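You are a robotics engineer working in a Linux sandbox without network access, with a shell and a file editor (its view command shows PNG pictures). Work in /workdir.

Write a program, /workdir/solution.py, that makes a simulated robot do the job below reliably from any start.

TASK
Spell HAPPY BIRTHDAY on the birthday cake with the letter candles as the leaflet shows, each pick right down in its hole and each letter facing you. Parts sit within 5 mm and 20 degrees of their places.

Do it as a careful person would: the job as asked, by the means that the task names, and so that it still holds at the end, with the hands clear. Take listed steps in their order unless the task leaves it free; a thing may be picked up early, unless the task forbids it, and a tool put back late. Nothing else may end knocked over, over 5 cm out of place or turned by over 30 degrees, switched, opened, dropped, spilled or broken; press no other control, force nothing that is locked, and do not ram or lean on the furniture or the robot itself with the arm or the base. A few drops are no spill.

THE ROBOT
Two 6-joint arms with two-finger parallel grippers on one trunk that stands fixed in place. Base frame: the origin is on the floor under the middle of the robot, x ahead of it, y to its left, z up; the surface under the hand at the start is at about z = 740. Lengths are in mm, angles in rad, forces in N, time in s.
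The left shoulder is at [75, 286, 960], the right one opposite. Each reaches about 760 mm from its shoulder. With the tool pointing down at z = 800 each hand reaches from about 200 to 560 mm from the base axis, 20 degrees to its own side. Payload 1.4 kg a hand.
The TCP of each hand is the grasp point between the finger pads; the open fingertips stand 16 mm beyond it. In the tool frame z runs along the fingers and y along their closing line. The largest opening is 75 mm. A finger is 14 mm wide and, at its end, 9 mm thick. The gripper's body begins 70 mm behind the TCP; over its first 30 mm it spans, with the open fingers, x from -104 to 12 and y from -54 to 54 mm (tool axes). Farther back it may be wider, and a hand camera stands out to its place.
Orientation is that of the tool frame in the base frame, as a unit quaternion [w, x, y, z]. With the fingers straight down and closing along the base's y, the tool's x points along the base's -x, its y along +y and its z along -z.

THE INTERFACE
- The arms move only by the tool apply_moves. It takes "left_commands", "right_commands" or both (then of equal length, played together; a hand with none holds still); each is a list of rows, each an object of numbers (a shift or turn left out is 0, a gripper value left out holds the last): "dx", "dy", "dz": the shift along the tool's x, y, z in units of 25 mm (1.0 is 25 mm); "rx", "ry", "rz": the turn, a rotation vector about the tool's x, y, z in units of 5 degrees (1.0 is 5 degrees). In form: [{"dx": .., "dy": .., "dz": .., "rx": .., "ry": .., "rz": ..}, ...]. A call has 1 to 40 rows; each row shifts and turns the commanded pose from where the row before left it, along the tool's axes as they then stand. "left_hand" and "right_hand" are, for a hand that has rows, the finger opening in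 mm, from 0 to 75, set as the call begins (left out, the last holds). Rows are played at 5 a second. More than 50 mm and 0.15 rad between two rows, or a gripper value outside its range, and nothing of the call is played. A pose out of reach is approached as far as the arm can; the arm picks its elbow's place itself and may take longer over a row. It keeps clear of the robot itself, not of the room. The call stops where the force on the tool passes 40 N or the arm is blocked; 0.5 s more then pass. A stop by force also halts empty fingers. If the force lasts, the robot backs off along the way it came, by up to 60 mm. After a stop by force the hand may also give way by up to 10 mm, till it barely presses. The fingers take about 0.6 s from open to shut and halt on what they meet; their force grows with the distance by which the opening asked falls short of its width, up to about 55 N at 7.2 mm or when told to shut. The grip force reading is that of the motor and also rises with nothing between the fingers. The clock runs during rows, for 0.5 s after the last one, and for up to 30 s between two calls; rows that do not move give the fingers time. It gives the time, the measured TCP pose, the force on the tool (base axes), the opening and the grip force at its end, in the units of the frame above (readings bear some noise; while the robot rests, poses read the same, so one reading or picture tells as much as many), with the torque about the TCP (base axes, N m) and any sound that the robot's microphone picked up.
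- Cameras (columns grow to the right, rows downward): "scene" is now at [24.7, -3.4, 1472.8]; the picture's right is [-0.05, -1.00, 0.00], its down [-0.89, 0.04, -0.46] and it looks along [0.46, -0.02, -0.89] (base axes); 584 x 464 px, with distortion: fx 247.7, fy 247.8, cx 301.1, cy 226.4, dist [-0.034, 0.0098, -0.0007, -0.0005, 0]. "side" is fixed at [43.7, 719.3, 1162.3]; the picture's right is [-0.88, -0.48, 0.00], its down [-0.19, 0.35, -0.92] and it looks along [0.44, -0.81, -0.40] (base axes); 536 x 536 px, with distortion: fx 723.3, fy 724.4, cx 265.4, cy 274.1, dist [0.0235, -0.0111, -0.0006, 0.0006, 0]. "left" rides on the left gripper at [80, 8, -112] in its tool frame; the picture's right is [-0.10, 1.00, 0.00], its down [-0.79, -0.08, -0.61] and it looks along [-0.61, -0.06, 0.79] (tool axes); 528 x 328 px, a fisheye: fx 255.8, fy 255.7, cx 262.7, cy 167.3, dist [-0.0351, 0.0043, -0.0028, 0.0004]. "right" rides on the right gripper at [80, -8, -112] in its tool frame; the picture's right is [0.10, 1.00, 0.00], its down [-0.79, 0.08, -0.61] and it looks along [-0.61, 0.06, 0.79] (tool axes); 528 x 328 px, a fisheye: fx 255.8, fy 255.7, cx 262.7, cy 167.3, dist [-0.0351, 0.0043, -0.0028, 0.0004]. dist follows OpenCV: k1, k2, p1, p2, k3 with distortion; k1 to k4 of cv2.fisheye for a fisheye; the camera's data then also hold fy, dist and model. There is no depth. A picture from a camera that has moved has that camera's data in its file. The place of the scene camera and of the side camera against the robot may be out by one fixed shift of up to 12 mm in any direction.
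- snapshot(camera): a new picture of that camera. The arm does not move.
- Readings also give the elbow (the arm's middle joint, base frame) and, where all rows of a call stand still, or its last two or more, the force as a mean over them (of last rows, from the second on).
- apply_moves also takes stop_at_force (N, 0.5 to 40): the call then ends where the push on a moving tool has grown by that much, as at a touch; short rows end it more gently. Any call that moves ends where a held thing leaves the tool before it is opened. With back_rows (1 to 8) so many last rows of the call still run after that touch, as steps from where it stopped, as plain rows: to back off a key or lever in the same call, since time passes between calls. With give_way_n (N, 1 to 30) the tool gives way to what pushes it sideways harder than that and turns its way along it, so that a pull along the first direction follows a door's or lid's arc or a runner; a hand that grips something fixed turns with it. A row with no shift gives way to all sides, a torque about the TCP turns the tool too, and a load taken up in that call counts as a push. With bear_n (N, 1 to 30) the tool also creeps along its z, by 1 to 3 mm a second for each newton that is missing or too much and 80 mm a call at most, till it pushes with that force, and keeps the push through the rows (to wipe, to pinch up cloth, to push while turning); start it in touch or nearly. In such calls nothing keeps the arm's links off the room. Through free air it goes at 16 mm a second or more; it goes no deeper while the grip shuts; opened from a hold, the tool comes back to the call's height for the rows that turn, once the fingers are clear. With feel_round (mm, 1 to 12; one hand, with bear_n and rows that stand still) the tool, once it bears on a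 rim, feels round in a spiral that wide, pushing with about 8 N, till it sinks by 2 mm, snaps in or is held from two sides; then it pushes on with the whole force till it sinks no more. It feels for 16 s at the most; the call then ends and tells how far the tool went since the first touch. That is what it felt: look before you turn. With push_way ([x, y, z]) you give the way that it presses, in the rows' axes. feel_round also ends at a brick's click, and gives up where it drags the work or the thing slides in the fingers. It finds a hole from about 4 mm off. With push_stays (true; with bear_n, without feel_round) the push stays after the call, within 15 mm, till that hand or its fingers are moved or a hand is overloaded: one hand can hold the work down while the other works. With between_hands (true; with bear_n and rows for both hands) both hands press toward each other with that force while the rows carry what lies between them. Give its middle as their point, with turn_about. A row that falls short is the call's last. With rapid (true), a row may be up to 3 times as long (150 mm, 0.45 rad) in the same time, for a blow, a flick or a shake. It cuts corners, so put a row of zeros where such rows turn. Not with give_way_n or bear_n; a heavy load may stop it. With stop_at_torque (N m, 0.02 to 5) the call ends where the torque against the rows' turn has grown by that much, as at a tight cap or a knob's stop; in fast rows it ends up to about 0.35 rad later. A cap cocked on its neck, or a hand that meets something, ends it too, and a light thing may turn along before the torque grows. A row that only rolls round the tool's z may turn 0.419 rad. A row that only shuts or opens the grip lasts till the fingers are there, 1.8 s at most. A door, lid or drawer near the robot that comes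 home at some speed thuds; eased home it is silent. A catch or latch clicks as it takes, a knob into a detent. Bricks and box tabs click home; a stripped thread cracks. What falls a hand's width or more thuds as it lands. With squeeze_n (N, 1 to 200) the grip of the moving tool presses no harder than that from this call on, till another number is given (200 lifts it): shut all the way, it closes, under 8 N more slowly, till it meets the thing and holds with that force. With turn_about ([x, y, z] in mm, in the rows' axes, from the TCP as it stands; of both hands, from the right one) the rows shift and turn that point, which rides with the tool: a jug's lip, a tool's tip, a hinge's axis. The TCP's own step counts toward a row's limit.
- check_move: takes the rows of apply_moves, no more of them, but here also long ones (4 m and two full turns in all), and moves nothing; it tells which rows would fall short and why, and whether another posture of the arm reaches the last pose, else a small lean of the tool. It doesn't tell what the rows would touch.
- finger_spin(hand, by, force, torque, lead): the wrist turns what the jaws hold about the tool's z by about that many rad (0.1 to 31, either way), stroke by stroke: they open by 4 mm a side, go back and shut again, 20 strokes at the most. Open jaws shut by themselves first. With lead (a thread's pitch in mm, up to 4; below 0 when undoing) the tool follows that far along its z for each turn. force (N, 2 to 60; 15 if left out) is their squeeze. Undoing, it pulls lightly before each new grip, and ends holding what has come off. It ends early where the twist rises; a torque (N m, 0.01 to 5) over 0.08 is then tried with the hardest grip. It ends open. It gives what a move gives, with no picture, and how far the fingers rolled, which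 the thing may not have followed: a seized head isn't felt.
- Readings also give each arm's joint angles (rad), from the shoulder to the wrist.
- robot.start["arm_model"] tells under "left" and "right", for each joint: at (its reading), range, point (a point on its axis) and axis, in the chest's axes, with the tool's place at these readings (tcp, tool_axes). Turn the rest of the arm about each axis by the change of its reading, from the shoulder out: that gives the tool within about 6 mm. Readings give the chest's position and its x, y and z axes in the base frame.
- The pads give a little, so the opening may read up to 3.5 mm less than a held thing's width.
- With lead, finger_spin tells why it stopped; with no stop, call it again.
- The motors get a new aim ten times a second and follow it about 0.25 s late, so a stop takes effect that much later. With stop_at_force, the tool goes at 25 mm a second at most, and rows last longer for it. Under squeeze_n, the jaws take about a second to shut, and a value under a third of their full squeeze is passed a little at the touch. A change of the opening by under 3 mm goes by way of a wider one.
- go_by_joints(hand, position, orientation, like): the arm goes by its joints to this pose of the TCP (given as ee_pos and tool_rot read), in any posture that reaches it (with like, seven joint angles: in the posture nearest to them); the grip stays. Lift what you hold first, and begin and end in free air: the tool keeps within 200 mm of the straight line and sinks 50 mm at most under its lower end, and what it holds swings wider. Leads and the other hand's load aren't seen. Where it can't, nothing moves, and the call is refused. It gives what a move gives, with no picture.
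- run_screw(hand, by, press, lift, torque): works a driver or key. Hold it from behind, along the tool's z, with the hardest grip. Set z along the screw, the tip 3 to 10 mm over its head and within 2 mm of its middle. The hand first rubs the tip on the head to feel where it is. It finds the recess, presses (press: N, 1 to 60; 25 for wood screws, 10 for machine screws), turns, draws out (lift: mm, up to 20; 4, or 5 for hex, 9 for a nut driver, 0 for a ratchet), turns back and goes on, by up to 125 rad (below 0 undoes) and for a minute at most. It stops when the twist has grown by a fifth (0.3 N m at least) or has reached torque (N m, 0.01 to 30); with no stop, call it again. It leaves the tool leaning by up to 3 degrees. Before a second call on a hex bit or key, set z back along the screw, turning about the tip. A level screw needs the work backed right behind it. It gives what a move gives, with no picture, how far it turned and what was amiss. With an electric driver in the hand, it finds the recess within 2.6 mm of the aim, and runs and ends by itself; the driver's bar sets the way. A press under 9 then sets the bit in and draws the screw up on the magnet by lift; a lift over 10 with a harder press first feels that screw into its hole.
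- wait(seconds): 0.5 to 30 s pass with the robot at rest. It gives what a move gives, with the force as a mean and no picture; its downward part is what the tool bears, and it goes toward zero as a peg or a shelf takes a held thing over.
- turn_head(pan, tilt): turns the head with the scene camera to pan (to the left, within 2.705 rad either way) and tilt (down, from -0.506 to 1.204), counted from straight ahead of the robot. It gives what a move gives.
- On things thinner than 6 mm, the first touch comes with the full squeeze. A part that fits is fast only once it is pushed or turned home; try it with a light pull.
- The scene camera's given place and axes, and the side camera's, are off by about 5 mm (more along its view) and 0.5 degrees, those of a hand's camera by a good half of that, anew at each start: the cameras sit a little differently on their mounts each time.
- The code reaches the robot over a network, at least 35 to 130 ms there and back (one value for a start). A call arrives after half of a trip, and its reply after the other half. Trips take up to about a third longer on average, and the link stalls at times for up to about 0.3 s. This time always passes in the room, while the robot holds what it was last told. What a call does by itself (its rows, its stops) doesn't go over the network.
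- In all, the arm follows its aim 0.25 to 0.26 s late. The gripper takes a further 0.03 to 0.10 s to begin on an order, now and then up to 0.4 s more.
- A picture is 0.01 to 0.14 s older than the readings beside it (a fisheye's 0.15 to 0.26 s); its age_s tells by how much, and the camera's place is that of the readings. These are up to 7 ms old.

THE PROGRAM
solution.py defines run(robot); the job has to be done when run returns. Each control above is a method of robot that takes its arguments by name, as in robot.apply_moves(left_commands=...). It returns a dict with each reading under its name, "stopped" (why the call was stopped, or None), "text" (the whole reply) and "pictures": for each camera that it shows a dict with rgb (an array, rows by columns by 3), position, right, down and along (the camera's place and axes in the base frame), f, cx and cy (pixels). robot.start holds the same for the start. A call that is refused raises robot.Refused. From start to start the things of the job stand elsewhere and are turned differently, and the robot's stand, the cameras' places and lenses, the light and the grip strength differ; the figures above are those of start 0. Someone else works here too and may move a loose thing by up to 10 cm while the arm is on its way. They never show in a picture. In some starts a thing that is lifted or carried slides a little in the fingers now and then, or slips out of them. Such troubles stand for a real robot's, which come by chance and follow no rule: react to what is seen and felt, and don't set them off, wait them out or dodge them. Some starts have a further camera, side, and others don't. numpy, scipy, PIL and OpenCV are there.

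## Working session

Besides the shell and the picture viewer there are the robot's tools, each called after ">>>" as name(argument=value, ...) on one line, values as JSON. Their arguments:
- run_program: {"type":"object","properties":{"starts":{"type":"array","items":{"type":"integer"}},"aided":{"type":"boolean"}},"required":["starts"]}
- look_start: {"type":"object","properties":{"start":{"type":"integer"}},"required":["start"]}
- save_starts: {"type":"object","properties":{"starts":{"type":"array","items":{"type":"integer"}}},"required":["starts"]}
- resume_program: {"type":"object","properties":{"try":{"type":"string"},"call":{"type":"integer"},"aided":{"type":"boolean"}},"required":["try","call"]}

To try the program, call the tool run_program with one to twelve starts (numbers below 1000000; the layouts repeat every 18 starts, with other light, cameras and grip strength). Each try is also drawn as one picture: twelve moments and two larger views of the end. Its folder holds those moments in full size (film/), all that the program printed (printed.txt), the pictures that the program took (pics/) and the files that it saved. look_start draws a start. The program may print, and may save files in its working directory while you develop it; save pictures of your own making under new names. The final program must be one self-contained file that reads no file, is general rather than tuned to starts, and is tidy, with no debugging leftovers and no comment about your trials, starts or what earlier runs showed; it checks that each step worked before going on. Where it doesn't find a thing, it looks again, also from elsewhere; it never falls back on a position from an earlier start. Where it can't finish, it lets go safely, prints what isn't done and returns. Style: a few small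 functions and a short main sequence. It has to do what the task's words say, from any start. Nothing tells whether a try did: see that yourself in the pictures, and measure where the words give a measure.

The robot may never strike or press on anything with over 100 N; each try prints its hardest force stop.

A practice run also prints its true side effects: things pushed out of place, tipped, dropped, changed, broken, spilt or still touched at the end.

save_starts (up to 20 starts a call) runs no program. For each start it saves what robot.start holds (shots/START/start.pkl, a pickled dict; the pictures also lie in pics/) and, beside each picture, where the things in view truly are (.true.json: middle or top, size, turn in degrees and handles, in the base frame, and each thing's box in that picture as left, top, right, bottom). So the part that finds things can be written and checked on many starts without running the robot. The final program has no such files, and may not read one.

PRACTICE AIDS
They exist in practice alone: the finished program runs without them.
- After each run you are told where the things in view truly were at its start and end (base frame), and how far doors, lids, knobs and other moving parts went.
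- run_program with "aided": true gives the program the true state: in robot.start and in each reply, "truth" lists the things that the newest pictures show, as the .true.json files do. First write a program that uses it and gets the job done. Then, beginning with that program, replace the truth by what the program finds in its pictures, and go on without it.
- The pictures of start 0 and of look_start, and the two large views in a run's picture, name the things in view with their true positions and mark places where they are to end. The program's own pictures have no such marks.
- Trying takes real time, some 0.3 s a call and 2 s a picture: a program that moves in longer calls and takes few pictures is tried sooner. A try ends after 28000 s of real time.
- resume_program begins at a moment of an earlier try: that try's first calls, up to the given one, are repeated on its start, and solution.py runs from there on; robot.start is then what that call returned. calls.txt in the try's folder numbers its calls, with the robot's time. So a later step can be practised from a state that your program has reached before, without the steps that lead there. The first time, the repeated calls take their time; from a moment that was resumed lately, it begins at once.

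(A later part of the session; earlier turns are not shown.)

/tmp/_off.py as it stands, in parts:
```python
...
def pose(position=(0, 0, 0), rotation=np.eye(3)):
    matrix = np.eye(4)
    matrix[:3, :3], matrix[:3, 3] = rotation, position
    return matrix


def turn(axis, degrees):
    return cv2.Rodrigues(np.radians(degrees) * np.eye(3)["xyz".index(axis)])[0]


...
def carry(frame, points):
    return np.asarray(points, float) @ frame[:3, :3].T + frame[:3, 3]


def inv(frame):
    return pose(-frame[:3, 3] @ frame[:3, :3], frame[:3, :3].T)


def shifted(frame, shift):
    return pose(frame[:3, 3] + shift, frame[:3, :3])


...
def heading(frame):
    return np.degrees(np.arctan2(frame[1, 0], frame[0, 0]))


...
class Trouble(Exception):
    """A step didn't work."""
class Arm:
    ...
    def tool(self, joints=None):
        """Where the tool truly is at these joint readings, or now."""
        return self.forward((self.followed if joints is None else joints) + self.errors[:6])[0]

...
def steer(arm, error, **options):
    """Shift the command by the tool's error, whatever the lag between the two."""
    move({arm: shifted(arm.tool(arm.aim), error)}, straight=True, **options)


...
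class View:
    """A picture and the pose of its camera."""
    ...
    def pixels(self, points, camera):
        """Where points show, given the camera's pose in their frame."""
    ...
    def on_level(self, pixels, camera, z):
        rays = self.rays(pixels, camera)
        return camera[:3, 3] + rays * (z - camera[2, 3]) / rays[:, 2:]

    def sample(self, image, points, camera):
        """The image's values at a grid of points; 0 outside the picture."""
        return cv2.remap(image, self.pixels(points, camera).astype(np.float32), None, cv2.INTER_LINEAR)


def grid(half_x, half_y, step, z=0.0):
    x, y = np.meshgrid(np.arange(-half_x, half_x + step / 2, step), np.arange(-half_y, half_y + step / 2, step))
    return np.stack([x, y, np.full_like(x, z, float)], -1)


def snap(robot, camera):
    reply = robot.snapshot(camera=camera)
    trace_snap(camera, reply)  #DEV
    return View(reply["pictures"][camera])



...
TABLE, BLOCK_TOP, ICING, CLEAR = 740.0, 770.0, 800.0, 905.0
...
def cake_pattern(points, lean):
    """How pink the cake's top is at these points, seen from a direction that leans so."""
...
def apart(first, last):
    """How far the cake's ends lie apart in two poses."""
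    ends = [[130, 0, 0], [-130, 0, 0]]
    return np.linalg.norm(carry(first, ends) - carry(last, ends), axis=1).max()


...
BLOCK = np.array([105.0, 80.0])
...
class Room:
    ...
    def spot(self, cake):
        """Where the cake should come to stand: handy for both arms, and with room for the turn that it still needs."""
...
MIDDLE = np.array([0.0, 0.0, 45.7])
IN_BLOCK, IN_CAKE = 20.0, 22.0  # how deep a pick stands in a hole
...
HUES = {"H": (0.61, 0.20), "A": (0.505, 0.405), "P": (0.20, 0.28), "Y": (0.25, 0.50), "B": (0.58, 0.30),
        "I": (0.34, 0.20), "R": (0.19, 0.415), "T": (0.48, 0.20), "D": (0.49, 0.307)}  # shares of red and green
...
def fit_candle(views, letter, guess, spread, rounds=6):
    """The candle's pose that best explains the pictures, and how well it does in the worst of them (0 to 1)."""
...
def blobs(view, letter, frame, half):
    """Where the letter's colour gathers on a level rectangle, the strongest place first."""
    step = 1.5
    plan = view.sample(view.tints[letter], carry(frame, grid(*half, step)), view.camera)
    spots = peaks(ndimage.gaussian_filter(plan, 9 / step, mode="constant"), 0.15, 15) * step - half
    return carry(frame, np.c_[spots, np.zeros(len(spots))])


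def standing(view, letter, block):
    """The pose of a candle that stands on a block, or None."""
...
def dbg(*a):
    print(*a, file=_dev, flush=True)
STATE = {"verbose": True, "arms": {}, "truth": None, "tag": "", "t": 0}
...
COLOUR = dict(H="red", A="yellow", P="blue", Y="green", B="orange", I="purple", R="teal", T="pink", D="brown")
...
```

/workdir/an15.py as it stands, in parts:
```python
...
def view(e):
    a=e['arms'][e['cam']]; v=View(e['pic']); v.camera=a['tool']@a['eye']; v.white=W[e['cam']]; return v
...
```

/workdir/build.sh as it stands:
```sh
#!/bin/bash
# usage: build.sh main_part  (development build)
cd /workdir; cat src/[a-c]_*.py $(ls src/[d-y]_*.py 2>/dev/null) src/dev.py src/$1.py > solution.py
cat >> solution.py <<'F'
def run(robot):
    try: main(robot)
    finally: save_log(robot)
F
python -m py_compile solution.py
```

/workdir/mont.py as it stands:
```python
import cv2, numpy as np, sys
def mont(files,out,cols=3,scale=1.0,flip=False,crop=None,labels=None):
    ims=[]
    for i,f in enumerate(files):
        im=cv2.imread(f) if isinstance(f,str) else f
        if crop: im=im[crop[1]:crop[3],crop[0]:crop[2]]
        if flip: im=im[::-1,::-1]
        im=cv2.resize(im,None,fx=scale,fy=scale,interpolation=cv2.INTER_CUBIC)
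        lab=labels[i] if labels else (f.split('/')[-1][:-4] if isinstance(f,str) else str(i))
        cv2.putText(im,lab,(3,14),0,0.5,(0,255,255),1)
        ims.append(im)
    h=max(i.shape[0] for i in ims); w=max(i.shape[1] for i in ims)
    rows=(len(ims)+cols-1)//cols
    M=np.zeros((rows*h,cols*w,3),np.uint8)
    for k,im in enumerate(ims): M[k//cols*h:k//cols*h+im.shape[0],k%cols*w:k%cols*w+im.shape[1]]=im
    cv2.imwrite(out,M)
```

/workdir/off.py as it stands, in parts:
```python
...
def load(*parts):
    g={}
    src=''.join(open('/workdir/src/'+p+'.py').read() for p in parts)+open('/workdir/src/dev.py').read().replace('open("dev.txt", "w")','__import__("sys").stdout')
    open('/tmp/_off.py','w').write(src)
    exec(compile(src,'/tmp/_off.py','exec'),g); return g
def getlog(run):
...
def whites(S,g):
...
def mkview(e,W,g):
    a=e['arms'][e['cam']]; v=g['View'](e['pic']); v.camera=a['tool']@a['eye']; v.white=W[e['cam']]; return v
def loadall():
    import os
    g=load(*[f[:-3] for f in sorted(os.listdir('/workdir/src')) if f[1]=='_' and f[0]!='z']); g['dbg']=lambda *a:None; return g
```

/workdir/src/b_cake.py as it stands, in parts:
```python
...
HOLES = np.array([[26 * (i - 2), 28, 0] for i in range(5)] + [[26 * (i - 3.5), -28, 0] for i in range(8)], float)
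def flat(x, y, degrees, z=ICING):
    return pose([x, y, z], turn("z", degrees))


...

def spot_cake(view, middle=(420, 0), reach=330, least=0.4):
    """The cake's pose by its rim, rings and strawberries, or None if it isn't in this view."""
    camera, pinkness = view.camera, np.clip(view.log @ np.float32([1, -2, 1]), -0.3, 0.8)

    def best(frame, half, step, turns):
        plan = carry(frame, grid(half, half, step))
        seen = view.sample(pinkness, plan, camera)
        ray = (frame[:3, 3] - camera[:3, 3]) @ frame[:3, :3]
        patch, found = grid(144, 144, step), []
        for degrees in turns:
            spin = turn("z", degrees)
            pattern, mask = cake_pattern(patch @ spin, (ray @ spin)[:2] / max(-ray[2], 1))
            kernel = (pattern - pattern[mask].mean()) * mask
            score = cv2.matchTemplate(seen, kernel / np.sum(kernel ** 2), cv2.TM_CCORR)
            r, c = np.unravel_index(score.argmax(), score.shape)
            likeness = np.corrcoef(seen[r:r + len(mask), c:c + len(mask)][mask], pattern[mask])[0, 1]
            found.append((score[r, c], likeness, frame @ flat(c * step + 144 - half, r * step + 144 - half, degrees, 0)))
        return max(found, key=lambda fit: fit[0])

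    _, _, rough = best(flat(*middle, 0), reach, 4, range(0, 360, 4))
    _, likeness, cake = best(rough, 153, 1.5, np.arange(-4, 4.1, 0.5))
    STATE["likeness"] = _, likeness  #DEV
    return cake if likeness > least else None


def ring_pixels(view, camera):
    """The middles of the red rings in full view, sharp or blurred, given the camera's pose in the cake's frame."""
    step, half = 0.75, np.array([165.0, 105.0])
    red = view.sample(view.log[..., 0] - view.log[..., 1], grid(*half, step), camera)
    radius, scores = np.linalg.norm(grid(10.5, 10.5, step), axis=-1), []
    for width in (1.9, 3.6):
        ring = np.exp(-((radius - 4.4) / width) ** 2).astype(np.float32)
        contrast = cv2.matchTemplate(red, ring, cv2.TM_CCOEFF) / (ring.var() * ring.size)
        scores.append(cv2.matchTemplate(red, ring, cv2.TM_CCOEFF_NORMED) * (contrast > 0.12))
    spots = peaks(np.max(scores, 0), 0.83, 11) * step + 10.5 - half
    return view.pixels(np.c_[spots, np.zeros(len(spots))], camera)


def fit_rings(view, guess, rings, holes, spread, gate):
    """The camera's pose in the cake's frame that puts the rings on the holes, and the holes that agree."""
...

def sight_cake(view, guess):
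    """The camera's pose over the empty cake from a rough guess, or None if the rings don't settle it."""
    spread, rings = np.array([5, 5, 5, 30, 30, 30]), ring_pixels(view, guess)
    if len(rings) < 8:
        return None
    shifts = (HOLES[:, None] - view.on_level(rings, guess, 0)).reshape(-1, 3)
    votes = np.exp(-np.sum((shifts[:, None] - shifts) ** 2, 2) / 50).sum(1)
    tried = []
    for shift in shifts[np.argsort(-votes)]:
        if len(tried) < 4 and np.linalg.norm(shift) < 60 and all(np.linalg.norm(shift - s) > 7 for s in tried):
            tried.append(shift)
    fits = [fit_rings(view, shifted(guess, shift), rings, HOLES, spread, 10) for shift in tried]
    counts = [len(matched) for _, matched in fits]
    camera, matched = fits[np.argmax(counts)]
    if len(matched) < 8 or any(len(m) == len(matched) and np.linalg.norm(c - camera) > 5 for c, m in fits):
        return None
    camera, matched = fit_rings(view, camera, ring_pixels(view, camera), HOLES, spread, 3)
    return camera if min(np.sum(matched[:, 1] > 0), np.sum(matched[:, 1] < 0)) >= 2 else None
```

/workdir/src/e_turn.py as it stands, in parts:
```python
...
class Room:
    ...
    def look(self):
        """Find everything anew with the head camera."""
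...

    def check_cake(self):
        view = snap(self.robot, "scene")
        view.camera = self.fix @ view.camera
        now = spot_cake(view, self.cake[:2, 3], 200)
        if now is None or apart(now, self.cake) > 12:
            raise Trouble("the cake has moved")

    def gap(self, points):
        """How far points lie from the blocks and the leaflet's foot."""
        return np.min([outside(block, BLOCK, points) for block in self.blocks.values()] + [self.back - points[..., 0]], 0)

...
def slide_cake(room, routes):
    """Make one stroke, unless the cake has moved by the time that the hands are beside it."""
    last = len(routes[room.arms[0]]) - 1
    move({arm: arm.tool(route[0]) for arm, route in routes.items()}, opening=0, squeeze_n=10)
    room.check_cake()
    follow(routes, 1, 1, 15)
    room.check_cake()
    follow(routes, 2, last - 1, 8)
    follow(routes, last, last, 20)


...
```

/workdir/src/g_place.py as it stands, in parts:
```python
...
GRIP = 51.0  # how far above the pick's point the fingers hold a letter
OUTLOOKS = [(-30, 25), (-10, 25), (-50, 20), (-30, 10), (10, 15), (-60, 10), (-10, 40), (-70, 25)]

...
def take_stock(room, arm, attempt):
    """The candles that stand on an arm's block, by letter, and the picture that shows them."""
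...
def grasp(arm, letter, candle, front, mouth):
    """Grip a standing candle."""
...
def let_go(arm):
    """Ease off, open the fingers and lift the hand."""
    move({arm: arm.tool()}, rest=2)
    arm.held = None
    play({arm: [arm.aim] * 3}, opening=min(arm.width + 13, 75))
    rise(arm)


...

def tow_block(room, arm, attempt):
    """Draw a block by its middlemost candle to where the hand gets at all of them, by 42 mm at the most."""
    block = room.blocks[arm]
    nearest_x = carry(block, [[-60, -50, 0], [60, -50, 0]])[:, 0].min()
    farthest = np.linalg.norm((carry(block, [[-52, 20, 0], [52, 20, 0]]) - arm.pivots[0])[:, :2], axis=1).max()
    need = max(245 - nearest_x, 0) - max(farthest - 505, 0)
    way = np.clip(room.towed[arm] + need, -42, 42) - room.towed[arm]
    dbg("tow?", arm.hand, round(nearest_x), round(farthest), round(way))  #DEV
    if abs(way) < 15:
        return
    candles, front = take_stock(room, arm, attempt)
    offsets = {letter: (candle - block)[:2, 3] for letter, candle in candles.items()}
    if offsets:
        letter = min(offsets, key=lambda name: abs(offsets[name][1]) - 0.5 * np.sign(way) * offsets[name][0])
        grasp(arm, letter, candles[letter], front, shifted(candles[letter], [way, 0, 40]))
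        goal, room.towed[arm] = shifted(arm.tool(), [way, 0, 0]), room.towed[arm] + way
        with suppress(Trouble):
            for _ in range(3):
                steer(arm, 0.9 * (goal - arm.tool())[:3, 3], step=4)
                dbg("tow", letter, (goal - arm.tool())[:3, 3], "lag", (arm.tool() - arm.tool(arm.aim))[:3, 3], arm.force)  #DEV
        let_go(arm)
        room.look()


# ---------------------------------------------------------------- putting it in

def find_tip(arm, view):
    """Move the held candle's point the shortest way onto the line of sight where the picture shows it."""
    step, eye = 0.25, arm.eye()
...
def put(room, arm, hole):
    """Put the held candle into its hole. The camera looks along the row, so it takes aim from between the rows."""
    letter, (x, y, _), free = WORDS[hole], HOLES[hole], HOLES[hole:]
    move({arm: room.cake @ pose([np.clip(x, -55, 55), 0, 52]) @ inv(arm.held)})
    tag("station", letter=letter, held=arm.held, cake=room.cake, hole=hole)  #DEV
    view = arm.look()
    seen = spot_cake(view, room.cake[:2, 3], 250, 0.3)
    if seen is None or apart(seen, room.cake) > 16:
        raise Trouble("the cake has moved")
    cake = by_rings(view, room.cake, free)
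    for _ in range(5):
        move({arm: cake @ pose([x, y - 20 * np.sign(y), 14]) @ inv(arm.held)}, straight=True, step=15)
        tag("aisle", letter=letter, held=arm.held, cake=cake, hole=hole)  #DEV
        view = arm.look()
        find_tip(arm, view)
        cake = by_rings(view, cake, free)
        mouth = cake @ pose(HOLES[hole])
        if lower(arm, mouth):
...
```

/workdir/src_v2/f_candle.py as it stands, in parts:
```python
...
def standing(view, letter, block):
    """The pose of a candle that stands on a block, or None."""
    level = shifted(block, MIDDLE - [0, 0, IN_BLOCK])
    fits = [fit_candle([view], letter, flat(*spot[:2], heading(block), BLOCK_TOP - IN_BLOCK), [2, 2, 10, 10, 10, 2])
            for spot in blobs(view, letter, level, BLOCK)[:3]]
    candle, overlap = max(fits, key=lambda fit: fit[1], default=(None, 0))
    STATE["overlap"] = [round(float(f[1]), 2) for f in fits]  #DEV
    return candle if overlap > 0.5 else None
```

View /workdir/v/a.png

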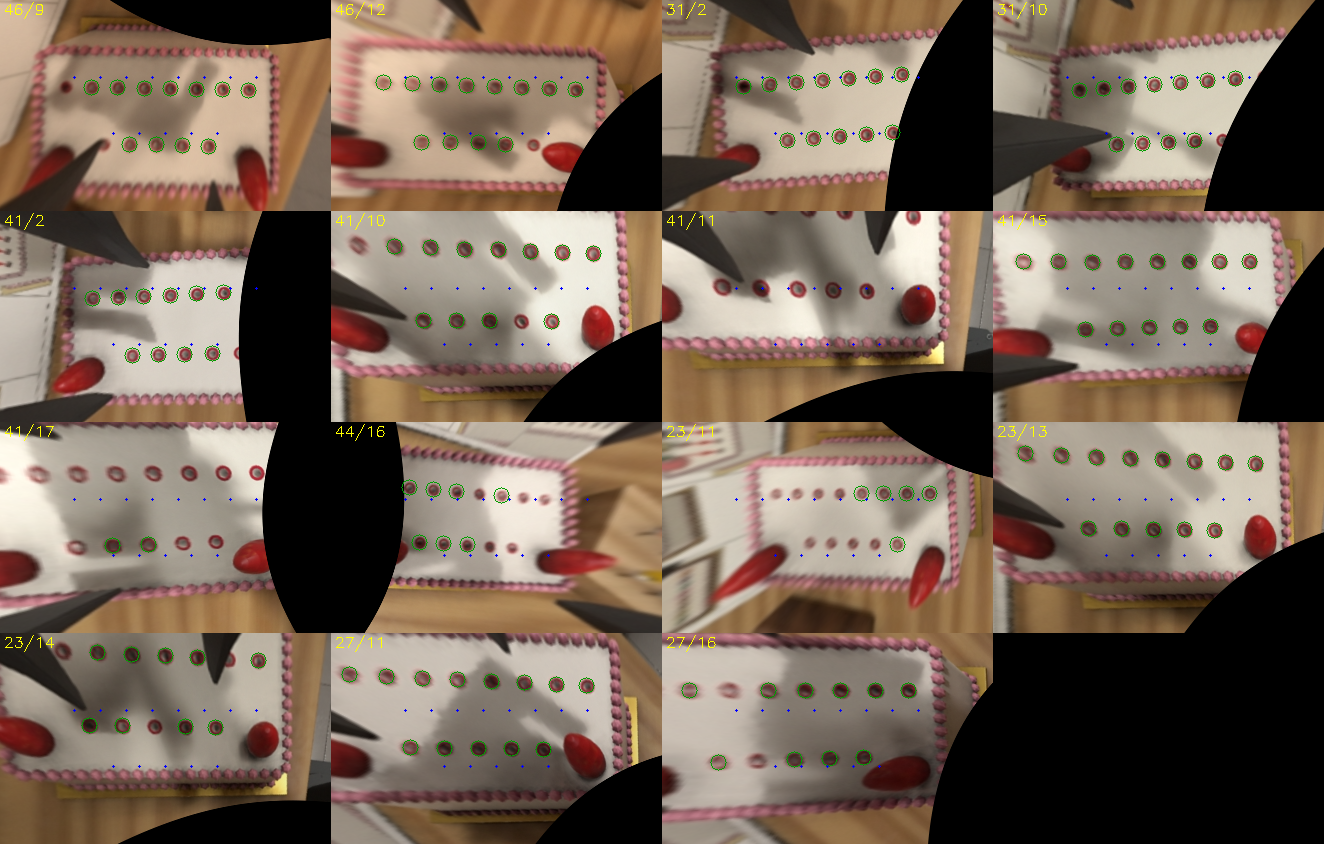

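```bash
cd /workdir && python - <<'E'
p='src/b_cake.py'; s=open(p).read()
a=s.index('def sight_cake')
s=s[:a]+'''def likely_shifts(spots):
    """A few distinct shifts that put many of these spots on holes."""
    shifts = (HOLES[:, None] - spots).reshape(-1, 3)
    votes = np.exp(-np.sum((shifts[:, None] - shifts) ** 2, 2) / 50).sum(1)
    found = []
    for shift in shifts[np.argsort(-votes)]:
        if np.linalg.norm(shift) < 70 and all(np.linalg.norm(shift - other) > 7 for other in found):
            found.append(shift)
    return found[:4]


def sight_cake(view, guess):
    """The camera's pose over the empty cake from a rough guess, or None if the rings don't settle it."""
    spread, fits = np.array([5, 5, 5, 30, 30, 30]), []
    for camera in (shifted(guess, [0, 0, z]) for z in (-40, -20, 0, 20)):
        rings = ring_pixels(view, camera)
        if len(rings) >= 8:
            fits += [fit_rings(view, shifted(camera, shift), rings, HOLES, spread, 10)
                     for shift in likely_shifts(view.on_level(rings, camera, 0))]
    camera, matched = max(fits, key=lambda fit: len(fit[1]), default=(None, []))
    if len(matched) < 8 or any(len(m) == len(matched) and np.linalg.norm(c - camera) > 12 for c, m in fits):
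        return None
    camera, matched = fit_rings(view, camera, ring_pixels(view, camera), HOLES, spread, 3)
    return camera if min(np.sum(matched[:, 1] > 0), np.sum(matched[:, 1] < 0)) >= 2 else None
'''
open(p,'w').write(s)
E
cat > an33.py <<'E'
from off import *
import numpy as np
g=loadall(); globals().update({k:v for k,v in g.items() if k[0]!='_'})
np.set_printoptions(precision=1,suppress=True,linewidth=200)
for run in sys.argv[1:]:
    st,S,L=getlog(run); cake=None; out=[]; t0=time.time()
    last=[e for e in S if e['cam']!='scene' and e['tag']!='calib']
    for k,e in enumerate(S[:20]):
        if e['tag']!='calib': continue
        if e['cam']=='scene': cake=spot_cake(View(e['pic'])); out.append('|'); continue
        a=e['arms'][e['cam']]; view=View(e['pic']); view.camera=a['tool']@a['eye']
        guess=inv(cake)@view.camera; cam=sight_cake(view,guess)
        if cam is None: out.append('-'); continue
        r=ring_pixels(view,cam); d=np.linalg.norm(r[:,None]-view.pixels(HOLES,cam),axis=2).min(1)
        out.append(f"{(d<2).sum()}"+(f"+{(d>=2).sum()}" if (d>=2).any() else '')+f"({(cam-guess)[2,3]:.0f})")
    print(run[4:],*out,round(time.time()-t0))
E
python an33.py 018_start46 018_start31 018_start41 018_start44 012_start23 012_start27
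```

```text
start46 | 13(1) 11(0) 13(1) 13(-2) 12(-1) 13(1) | 13(1) 11(-0) 13(1) 12(-0) - 13(1) | 13(0) 13(-1) 13(1) 13(-1) 12(-1) 16
start31 | 12(-5) - 12(-11) 13(-3) 13(-3) 13(-4) 9(-2) | 13(-6) - 13(-6) 13(-0) 13(2) 13(-8) 13(-11) 13(-4) | 16
start41 | 11(-3) - 12(-9) 13(-1) 13(3) 10(-5) 12(-7) 13(-2) | 13(-6) 10(-21) 13(-10) 12(-9) 13(-6) 13(-7) 12(-7) 13(-10) 11(-8) | 16
start44 | 13(-5) 13(-7) 13(-6) 12(-1) 13(0) 13(-6) 13(-6) 13(-4) 13(-2) 12(-9) | 13(-7) 13(-8) 11(-16) 11(-6) 12(-3) 13(-7) 13(-9) 12(-6) 13
start23 | 12(3) 11(-0) 13(2) 13(8) 13(8) 12(4) 12(0) 13(6) 13(2) 10(0) 13(5) | 13(-4) 11(-10) 12(-7) 12(-7) 13(-2) 13(-4) 12(-5) 14
start27 | 13(4) 12(6) 13(6) 13(6) 13(3) 13(7) 13(3) | 11(-6) 13(-7) 13(-8) 12(-5) 11(-8) 13(-6) 13(-12) 12(-7) | 15
```

```bash
cd /workdir && cat > an34.py <<'E'
from off import *
import numpy as np
g=loadall(); globals().update({k:v for k,v in g.items() if k[0]!='_'})
np.set_printoptions(precision=2,suppress=True,linewidth=200)
def match(view,cake,half=9):
    pink=np.clip(view.log @ np.float32([1, -2, 1]), -0.3, 0.8); step=1.5
    ray=(cake[:3,3]-view.camera[:3,3])@cake[:3,:3]
    pattern,mask=cake_pattern(grid(132,84,step),ray[:2]/max(-ray[2],1))
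    seen=view.sample(pink,carry(cake,grid(132+half,84+half,step)),view.camera)
    kernel=(pattern-pattern[mask].mean())*mask
    return cv2.matchTemplate(seen,kernel/np.sum(kernel**2),cv2.TM_CCORR)
rng=np.random.default_rng(0); R=[];F=[]
for run in sys.argv[1:]:
    st,S,L=getlog(run); W=whites(S,g); out=[]
    for e in S:
        if e['tag']!='station': continue
        view=mkview(e,W,g); cake=e['info']['cake']
        m=match(view,cake,120); c=m.shape[0]//2
        def near(dx,dy): 
            i,j=c+round(dy/1.5),c+round(dx/1.5); return m[i-6:i+7,j-6:j+7].max()
        out.append(near(0,0)/m.max()); 
        for _ in range(30):
            a=rng.uniform(0,6.28); r=rng.uniform(20,100); F.append((r*np.cos(a),r*np.sin(a),near(r*np.cos(a),r*np.sin(a))/m.max()))
    print(run[4:],np.array(out))
F=np.array(F)
for th in(.7,.8,.9): print(th,(F[:,2]>th).mean())
print(F[F[:,2]>.8][:12].round(1).tolist())
E
python an34.py 018_start31 018_start41 018_start42 018_start44 012_start24 012_start25 012_start26 012_start27 012_start28
```

```text
start31 [1. 1. 1. 1. 1. 1. 1. 1. 1. 1. 1. 1. 1.]
start41 [1.   1.   1.   1.   1.   1.   1.   1.   0.98 0.94 0.96 0.98]
start42 [1. 1. 1. 1. 1. 1. 1. 1. 1. 1. 1. 1. 1.]
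start44 [1. 1. 1. 1. 1. 1. 1. 1. 1. 1. 1. 1. 1.]
start24 [1. 1. 1.]
start25 [1. 1. 1. 1. 1. 1. 1. 1. 1. 1. 1. 1. 1.]
start26 []
start27 [1. 1. 1. 1. 1. 1. 1. 1. 1. 1. 1. 1. 1.]
start28 [1. 1. 1. 1. 1. 1. 1. 1. 1. 1. 1. 1. 1.]
0.7 0.023297491039426525
0.8 0.011111111111111112
0.9 0.004301075268817204
[[-21.9, -1.6, 0.8], [18.5, 9.5, 0.9], [21.3, -7.0, 0.9], [20.3, 9.0, 0.9], [-20.2, -7.9, 1.0], [-16.8, -13.1, 0.8], [32.0, -8.4, 1.0], [19.6, 10.0, 1.0], [30.9, 2.9, 1.0], [23.0, -1.0, 1.0], [40.5, -7.9, 0.9], [24.6, -5.0, 1.0]]
```

```bash
cd /workdir && for r in 018_start35 018_start41 018_start42; do echo == $r; grep -E "^(tow|cake|TROUBLE|grip)" runs/$r/dev.txt | head -14 | cut -c1-210; done
```

```text
== 018_start35
cake [328. -95.] -96 room 200 506 [(array([285.9, 201.5]), -96), (array([ 472.4, -468.5]), -111)] gap 50
tow? left 230 284 15
grip 0 20 checks 4
tow P [12.7  0.5 -0. ] lag [-10.5   0.3  -0.7] [-4.8 -0.4  2.8]
tow P [11.4 -0.3  0.4] lag [-20.6   0.7  -1.1] [-4.8 -0.6  2.6]
tow P [ 8.9 -1.1  0.8] lag [-28.3   1.7  -1.9] [-5.3 -0.2  2.8]
cake [328. -95.] -96 room 200 506 [(array([285.9, 201.5]), -96), (array([ 476. , -465.1]), -108)] gap 50
tow? right 410 473 0
cake [391.3 -79.4] -88 room 200 506 [(array([285.9, 201.5]), -96), (array([ 476. , -465.1]), -108)] gap 25
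grip 0 20 checks 4
TROUBLE the left hand can't reach the candle [(array([240.6, 230.2, 888.2]), 74.6), (array([ 230.8, -478.1,  977.6]), 0.0)]
cake [391.3 -79.4] -88 room 200 506 [(array([285.9, 201.5]), -96), (array([ 475. , -468.2]), -108)] gap 25
tow? left 230 284 15
grip 0 20 checks 32
== 018_start41
cake [475.7  31.2] 171 room 300 690 [(array([451.1, 293.6]), -108), (array([ 577.8, -302.6]), -87)] gap 54
tow? left 385 428 0
tow? right 525 543 -38
grip 0 20 checks 0
tow H [-20.8   0.2  -0.8] lag [15.7 -2.7  0.6] [3.2 0.7 0.2]
tow H [-5.2  0.2 -1.6] lag [18.9 -2.8  2.1] [4.1 0.7 0.2]
tow H [ 0.2  0.1 -2. ] lag [18.1 -2.9  3.9] [3.8 0.4 0.9]
cake [475.7  31.2] 171 room 300 690 [(array([451.1, 293.6]), -108), (array([ 543.5, -295.1]), -84)] gap 54
cake [405.5   0.9] -135 room 299 689 [(array([451.1, 293.6]), -108), (array([ 543.5, -295.1]), -84)] gap 29
cake [406.5  -0.6] -94 room 300 690 [(array([451.1, 293.6]), -108), (array([ 543.5, -295.1]), -84)] gap 40
grip 15 20 checks 0
grip 0 20 checks 0
grip 0 20 checks 0
grip -30 20 checks 0
== 018_start42
cake [321.4  28.2] 165 room 199 505 [(array([252.2, 296.8]), -66), (array([ 330.6, -239.6]), -108)] gap 26
tow? left 182 235 42
grip 0 20 checks 9
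tow P [35.8  0.7  0.8] lag [-31.   -0.6   0.7] [-6.6 -0.3  4.7]
tow P [ 3.  -0.4  1. ] lag [-30.4  -0.1  -0.3] [-4.3  0.8  4.2]
tow P [2.8 0.3 1.3] lag [-32.9  -0.4  -1.5] [-6.1  1.4  3.2]
cake [321.4  28.2] 165 room 199 505 [(array([286.1, 296.3]), -63), (array([ 330.6, -239.6]), -108)] gap 32
tow? right 264 323 0
cake [338.3  32.7] -158 room 198 507 [(array([286.1, 296.3]), -63), (array([ 330.6, -239.6]), -108)] gap 12
cake [361.8  30.7] -94 room 198 510 [(array([286.1, 296.3]), -63), (array([ 333.6, -240.5]), -108)] gap 7
cake [417.8  32.1] -88 room 200 512 [(array([286.1, 296.3]), -63), (array([ 333.6, -240.5]), -108)] gap 4
grip 0 20 checks 3
grip 0 20 checks 3
grip 0 20 checks 3
```

```bash
cd /workdir && cat > an35.py <<'E'
import json,glob,numpy as np
for s in range(18):
    T=json.load(open(glob.glob(f'shots/{s}/pics/*scene*.true.json')[0]))
    T=T if isinstance(T,list) else T.get('things',T)
    def c(t): return np.array(t.get('centre',t.get('middle',[0,0,0])))
    L=[c(t) for t in T if 'letter' in t['name']]; L=np.array(L)
    o=[f"{t['name'].split()[0][:4]}{c(t)[:2].round().astype(int).tolist()}{t.get('yaw',t.get('turn')):.0f}" for t in T if 'block' in t['name'] or 'birthday' in t['name']]
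    l,r=L[L[:,1]>0],L[L[:,1]<0]
    print(s,*o,'minx',l[:,0].min(),r[:,0].min(),'far',np.linalg.norm(l[:,:2]-[75,286],axis=1).max().round(),np.linalg.norm(r[:,:2]-[75,-286],axis=1).max().round())
E
python an35.py
```

```text
0 birt[384, -18]-19 dark[437, -336]-80 pale[404, 284]-83 minx 348.0 374.0 far 360.0 402.0
1 birt[484, -6]69 dark[503, -345]-84 pale[462, 309]-106 minx 399.0 446.0 far 426.0 466.0
2 birt[471, 18]79 pale[494, 340]-81 dark[556, -327]-88 minx 436.0 503.0 far 448.0 511.0
3 birt[451, -30]-25 dark[455, -327]-98 pale[466, 284]-60 minx 396.0 394.0 far 436.0 407.0
4 birt[443, -52]72 pale[443, 255]-92 dark[465, -339]-84 minx 391.0 407.0 far 396.0 427.0
5 birt[472, 40]173 pale[434, 302]-107 dark[582, -285]-87 minx 371.0 528.0 far 398.0 532.0
6 birt[321, 20]164 dark[324, -251]-108 pale[253, 290]-66 minx 186.0 251.0 far 221.0 295.0
7 birt[389, -79]-26 dark[506, -389]-94 pale[416, 228]-69 minx 350.0 450.0 far 390.0 473.0
8 birt[452, -38]85 pale[456, 317]-66 dark[495, -416]-122 minx 388.0 411.0 far 420.0 475.0
9 birt[406, 114]-137 pale[392, 421]-89 dark[468, -239]-90 minx 341.0 417.0 far 385.0 425.0
10 birt[518, -34]159 pale[526, 320]-86 dark[564, -358]-86 minx 473.0 509.0 far 475.0 526.0
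11 birt[504, 31]-173 pale[517, 339]-104 dark[564, -283]-112 minx 455.0 487.0 far 483.0 529.0
12 birt[380, 91]-92 pale[418, 388]-62 dark[494, -183]-96 minx 349.0 435.0 far 391.0 470.0
13 birt[346, 74]161 dark[421, -300]-53 pale[304, 383]-107 minx 240.0 334.0 far 298.0 395.0
14 birt[350, 90]35 dark[380, -224]-85 pale[452, 416]-99 minx 394.0 323.0 far 443.0 340.0
15 birt[338, 78]-171 pale[317, 375]-78 dark[396, -283]-61 minx 257.0 314.0 far 289.0 364.0
16 birt[398, -52]-83 dark[420, -348]-94 pale[391, 308]-88 minx 339.0 364.0 far 341.0 379.0
17 birt[322, -96]-97 pale[280, 202]-97 dark[459, -477]-110 minx 223.0 385.0 far 258.0 457.0
```

```bash
cd /workdir && python - <<'E'
p='src/b_cake.py'; s=open(p).read()
a=s.index('def spot_cake'); b=s.index('def ring_pixels')
s=s[:a]+'''def match_cake(view, frame, reach, step, turns):
    """The best match of the cake's rim, rings and strawberries near a pose: its strength, likeness and pose."""
    pinkness = np.clip(view.log @ np.float32([1, -2, 1]), -0.3, 0.8)
    seen = view.sample(pinkness, carry(frame, grid(144 + reach, 144 + reach, step)), view.camera)
    ray = (frame[:3, 3] - view.camera[:3, 3]) @ frame[:3, :3]
    patch, found = grid(144, 144, step), []
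    for degrees in turns:
        spin = turn("z", degrees)
        pattern, mask = cake_pattern(patch @ spin, (ray @ spin)[:2] / max(-ray[2], 1))
        kernel = (pattern - pattern[mask].mean()) * mask
        score = cv2.matchTemplate(seen, kernel / np.sum(kernel ** 2), cv2.TM_CCORR)
        r, c = np.unravel_index(score.argmax(), score.shape)
        likeness = np.corrcoef(seen[r:r + len(mask), c:c + len(mask)][mask], pattern[mask])[0, 1]
        found.append((score[r, c], likeness, frame @ flat(c * step - reach, r * step - reach, degrees, 0)))
    return max(found, key=lambda fit: fit[0])


def spot_cake(view):
    """The cake's pose, or None if it isn't in this view."""
    _, _, rough = match_cake(view, flat(420, 0, 0), 216, 4, range(0, 360, 4))
    _, likeness, cake = match_cake(view, rough, 9, 1.5, np.arange(-4, 4.1, 0.5))
    return cake if likeness > 0.4 else None


def check_cake(view, cake):
    """Make sure that the cake matches about as well at this pose as anywhere round it."""
    here = match_cake(view, cake, 9, 1.5, (-2, 0, 2))[0]
    dbg("check", round(here, 2), round(match_cake(view, cake, 120, 3, range(-45, 46, 3))[0], 2))  #DEV
    if here < 0.8 * match_cake(view, cake, 120, 3, range(-45, 46, 3))[0]:
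        raise Trouble("the cake has moved")


'''+s[b:]
open(p,'w').write(s)

p='src/e_turn.py'; s=open(p).read()
a=s.index('    def check_cake'); b=s.index('    def gap(')
s=s[:a]+'''    def glance(self):
        """A picture from the head, with the camera's true pose."""
        view = snap(self.robot, "scene")
        view.camera = self.fix @ view.camera
        return view

'''+s[b:]
s=s.replace("    room.check_cake()\n","    check_cake(room.glance(), room.cake)\n")
open(p,'w').write(s)

p='src/g_place.py'; s=open(p).read()
s=s.replace('''    seen = spot_cake(view, room.cake[:2, 3], 250, 0.3)
    if seen is None or apart(seen, room.cake) > 16:
        raise Trouble("the cake has moved")
''','''    check_cake(view, room.cake)
''')
a=s.index('def tow_block'); b=s.index('# ---------------------------------------------------------------- putting')
s=s[:a]+'''def tow_block(room, arm, attempt):
    """Draw a block a little way by its middlemost candle, if the hand wouldn't get at all of them."""
    block = room.blocks[arm]
    nearest_x = carry(block, [[-60, -50, 0], [60, -50, 0]])[:, 0].min()
    farthest = np.linalg.norm((carry(block, [[-52, 20, 0], [52, 20, 0]]) - arm.pivots[0])[:, :2], axis=1).max()
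    need = 265 - nearest_x if nearest_x < 238 else 500 - farthest if farthest > 520 else 0
    way = np.clip(room.towed[arm] + need, -TOW, TOW) - room.towed[arm]
    dbg("tow?", arm.hand, round(nearest_x), round(farthest), round(way))  #DEV
    if abs(way) < 15:
        return
    candles, front = take_stock(room, arm, attempt)
    offsets = {letter: (candle - block)[:2, 3] for letter, candle in candles.items()}
    if offsets:
        letter = min(offsets, key=lambda name: abs(offsets[name][1]) - 0.5 * np.sign(way) * offsets[name][0])
        grasp(arm, letter, candles[letter], front, shifted(candles[letter], [way, 0, 40]))
        goal, room.towed[arm] = shifted(arm.tool(), [way, 0, 0]), room.towed[arm] + way
        with suppress(Trouble):
            for _ in range(8):
                error = (goal - arm.tool())[:3, 3]
                if error[0] * np.sign(way) < 3 or np.linalg.norm((arm.tool(arm.aim) - arm.tool())[:3, 3]) > 45:
                    break
                steer(arm, np.clip(0.8 * error, -20, 20), step=4)
                dbg("tow", letter, (goal - arm.tool())[:3, 3], "lag", (arm.tool() - arm.tool(arm.aim))[:3, 3], arm.force)  #DEV
        let_go(arm)
        room.look()


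'''+s[b:]
s=s.replace('''OUTLOOKS =''','''TOW = 45.0  # how far a block may be drawn from its place
OUTLOOKS =''',1)
open(p,'w').write(s)
E
grep -n "spot_cake\|check_cake" src/[a-g]_*.py
cat > an34.py <<'E'
from off import *
import numpy as np
g=loadall(); globals().update({k:v for k,v in g.items() if k[0]!='_'})
np.set_printoptions(precision=2,suppress=True,linewidth=200)
for run in sys.argv[1:]:
    st,S,L=getlog(run); W=whites(S,g); out=[]; cake=None; fix=None; prev=None
    for e in S:
        if e['tag']=='station': view=mkview(e,W,g); c=e['info']['cake']
        elif e['tag']=='room scene' and e['cam']=='scene':
            view=View(e['pic']); fix=e['info']['fix']
            parked=all(abs(a['tool'][1,3])>460 and a['tool'][2,3]>950 for a in e['arms'].values())
            if parked: cake=fix@spot_cake(view); continue
            view.camera=fix@view.camera; c=cake
        else: continue
        here = match_cake(view, c, 9, 1.5, (-2, 0, 2))[0]; anyw=match_cake(view, c, 120, 3, range(-45, 46, 3))[0]
        out.append(f"{e['cam'][0]}{here:.2f}/{here/anyw:.2f}")
    print(run[4:],*out)
E
python an34.py 018_start41 018_start42 018_start44 012_start25
```

```text
src/b_cake.py:53:def spot_cake(view):
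src/b_cake.py:60:def check_cake(view, cake):
src/c_calib.py:38:        cake = spot_cake(view)
src/e_turn.py:143:    check_cake(room.glance(), room.cake)
src/e_turn.py:145:    check_cake(room.glance(), room.cake)
src/g_place.py:212:    check_cake(view, room.cake)
start41 s0.63/0.99 s0.62/1.00 s0.62/1.00 s0.61/1.00 l0.65/1.00 l0.61/1.03 l0.54/0.99 r0.59/0.97 l0.46/1.02 l0.62/1.02 r0.44/0.99 l0.53/1.02 l0.51/0.98 l0.48/0.95 l0.50/0.96 l0.51/0.98
start42 s0.69/1.00 s0.69/1.00 s0.69/1.00 s0.69/1.00 s0.66/1.00 s0.66/1.00 l0.71/0.99 l0.61/0.99 l0.56/0.99 r0.59/1.00 l0.48/1.00 l0.61/1.02 r0.43/0.99 l0.68/1.01 r0.52/0.99 r0.52/1.00 r0.57/0.98 r0.79/1.00 r0.79/1.03
start44 s0.60/1.00 s0.60/1.00 s0.65/1.00 s0.46/1.05 s0.64/1.00 s0.64/1.00 l0.74/1.01 l0.64/0.99 l0.58/1.00 r0.61/1.02 l0.49/1.05 l0.62/0.99 r0.42/0.98 l0.64/1.00 r0.50/0.98 r0.49/1.03 r0.66/1.01 r0.75/1.02 r0.74/0.99
start25 s0.69/1.00 s0.72/1.00 l0.76/0.99 l0.69/0.99 l0.59/1.04 r0.59/0.99 l0.50/1.00 l0.67/0.99 r0.45/1.02 l0.69/0.99 r0.52/1.02 r0.51/0.98 r0.64/0.99 r0.79/0.99 r0.77/1.01
```

```bash
cd /workdir && grep -n "TROUBLE" runs/018_start4[24]/dev.txt | cut -c1-120; python - <<'E'
from off import *
st,S,L=getlog('018_start42')
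idx=[k for k,e in enumerate(S) if e['tag']=='survey' and e['cam']=='right']
print(idx,[S[k]['t'] for k in idx])
ims=[S[k]['pic']['rgb'][::-1,::-1,::-1].copy() for k in idx[-6:]]
mont(ims,'v/a.png',cols=3,scale=1,labels=[str(k) for k in idx[-6:]])
E
```

```text
runs/018_start42/dev.txt:136:TROUBLE no D is to be seen [(array([230.4, 482.2, 983.2]), 20.5), (array([386.9,  14.5, 905
runs/018_start42/dev.txt:143:TROUBLE no D is to be seen [(array([229.5, 481. , 984. ]), 75.0), (array([ 275.6, -255.7,  
runs/018_start44/dev.txt:142:TROUBLE the D doesn't stand in its hole [(array([232.3, 476.5, 978.8]), 20.5), (array([361.
[51, 69, 83, 89, 100, 106, 112, 118] [454.2, 633.2, 776.3, 832.9, 935.1, 987.5, 1046.1, 1098.6]
```

View /workdir/v/a.png

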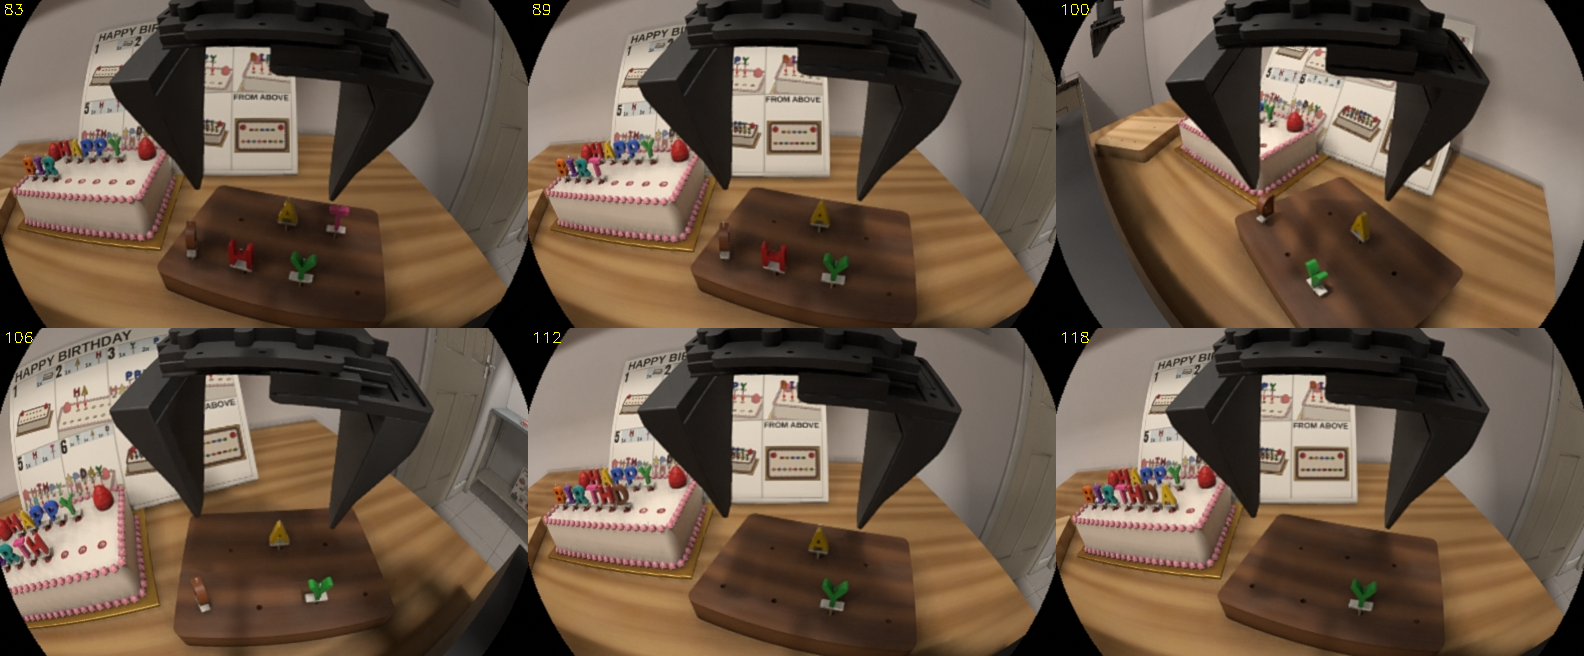

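```bash
cd /workdir && cat > an36.py <<'E'
from off import *
import numpy as np
g=loadall(); globals().update({k:v for k,v in g.items() if k[0]!='_'})
np.set_printoptions(precision=2,suppress=True,linewidth=200)
T={l:[] for l in HUES}; F={l:[] for l in HUES}
for run in sys.argv[1:]:
    st,S,L=getlog(run); W=whites(S,g); n={'left':0,'right':0}; out=[]
    for k,e in enumerate(S):
        if e['tag']!='survey' or e['cam']=='scene' or 'block' not in e['info']: continue
        n[e['cam']]+=1
        view=mkview(e,W,g); block=e['info']['block']
        for letter in (HUES if n[e['cam']]==1 else 'D' if e['cam']=='right' else ''):
            level = shifted(block, MIDDLE - [0, 0, IN_BLOCK])
            fits=[fit_candle([view], letter, flat(*spot[:2], heading(block), BLOCK_TOP - IN_BLOCK), [2, 2, 10, 10, 10, 2]) for spot in blobs(view, letter, level, BLOCK)[:3]]
            ts=[t for t in e['truth'] if COLOUR[letter]+' letter' in t['name'] and t['centre'][2]<795 and t['centre'][1]*(1 if e['cam']=='left' else -1)>0]
            good=[f for f in fits if ts and np.linalg.norm(carry(f[0],MIDDLE)[:2]-ts[0]['centre'][:2])<25]
            if ts: T[letter].append(max([f[1] for f in good],default=0))
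            F[letter]+=[f[1] for f in fits if not any(f is x for x in good)]
            if letter=='D' and ts: out.append(f"{T['D'][-1]:.2f}/{max([f[1] for f in fits if not any(f is x for x in good)],default=0):.2f}")
    print(run[4:],*out,flush=True)
for l in HUES: print(l,np.sort(T[l])[:6],np.sort(F[l])[::-1][:5])
E
python an36.py 018_start31 018_start41 018_start42 018_start44 012_start23 012_start25 012_start27 012_start28 012_start29 $(ls runs | grep ^011)
```

```text
start31 0.76/0.00 0.79/0.00 0.77/0.00 0.75/0.00 0.78/0.00
start41 0.00/0.84 0.86/0.00 0.86/0.00 0.64/0.10
start42 0.37/0.17 0.44/0.16 0.39/0.16 0.40/0.14 0.49/0.00 0.51/0.00
start44 0.76/0.15 0.80/0.16 0.81/0.19 0.82/0.17 0.82/0.00
start23 0.00/0.85 0.00/0.76
start25 0.79/0.14 0.79/0.21 0.83/0.18 0.81/0.16 0.84/0.00
start27 0.79/0.00 0.77/0.00 0.77/0.00 0.77/0.19 0.77/0.00
start28 0.85/0.00 0.86/0.00 0.86/0.00 0.87/0.00 0.86/0.00
start29 0.82/0.00 0.84/0.00 0.84/0.14 0.81/0.15 0.84/0.00
start0 0.74/0.40 0.73/0.34 0.72/0.35 0.70/0.38 0.76/0.42
start1 0.86/0.00 0.85/0.19 0.83/0.18 0.87/0.19 0.86/0.00
start12 0.82/0.15 0.83/0.16 0.84/0.19 0.85/0.16 0.85/0.00
start3 0.80/0.14 0.77/0.21 0.81/0.15 0.81/0.10 0.83/0.00
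start4 0.75/0.00 0.75/0.00 0.76/0.18 0.75/0.00 0.77/0.00
start5 0.85/0.16 0.86/0.20 0.86/0.15 0.85/0.16 0.84/0.00
H [0.   0.64 0.68 0.74 0.76 0.76] [0.88]
A [0.   0.   0.   0.68 0.7  0.73] [0.81 0.8  0.79 0.15]
P [0.   0.   0.   0.72 0.76 0.78] [0.89 0.88 0.88]
Y [0.   0.78 0.79 0.79 0.81 0.81] [0.84]
B [0.   0.77 0.81 0.83 0.83 0.84] [0.87 0.13]
I [0.   0.8  0.82 0.82 0.82 0.83] [0.82]
R [0.79 0.84 0.84 0.84 0.85 0.85] []
T [0.   0.   0.   0.7  0.78 0.79] [0.8  0.77 0.77]
D [0.   0.   0.   0.37 0.39 0.4 ] [0.85 0.85 0.84 0.84 0.84]
```

```bash
cd /workdir && cat > an37.py <<'E'
from off import *
import numpy as np
g=loadall(); globals().update({k:v for k,v in g.items() if k[0]!='_'})
np.set_printoptions(precision=2,suppress=True,linewidth=200)
for run in sys.argv[1:]:
    st,S,L=getlog(run); W=whites(S,g); out=[]
    E=[e for e in S if e['tag']=='survey' and e['cam']=='left' and 'block' in e['info']]
    for e in E[:1]+E[-2:]:
        standing(mkview(e,W,g),'D',e['info']['block']); out.append(STATE['overlap'])
    print(run[4:],*out,flush=True)
E
python an37.py 018_start31 018_start41 018_start42 018_start44 012_start25 012_start27 012_start28 012_start29 $(ls runs | grep ^011)
```

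```text
start31 [0.83] [0.83] []
start41 [0.82, 0.11] [0.08] [0.11]
start42 [0.77, 0.14] [0.13] []
start44 [0.82] [] []
start25 [0.84] [0.85] [0.12]
start27 [0.83] [0.83] []
start28 [0.81] [0.82] []
start29 [0.82] [0.82] []
start0 [0.83, 0.11, 0.12] [0.82, 0.13, 0.09] [0.12, 0.1]
start1 [0.81] [0.83] []
start12 [0.84, 0.1] [0.84] []
start3 [0.85, 0.1] [0.85] []
start4 [0.84, 0.11, 0.11] [0.83, 0.12] [0.11]
start5 [0.76, 0.11] [0.75, 0.09] [0.16]
```

```bash
cd /workdir && sed -i 's/return candle if overlap > 0.5 else None/return candle if overlap > 0.3 else None/' src/f_candle.py && ./build.sh exp9
```

```text
(no output)
```

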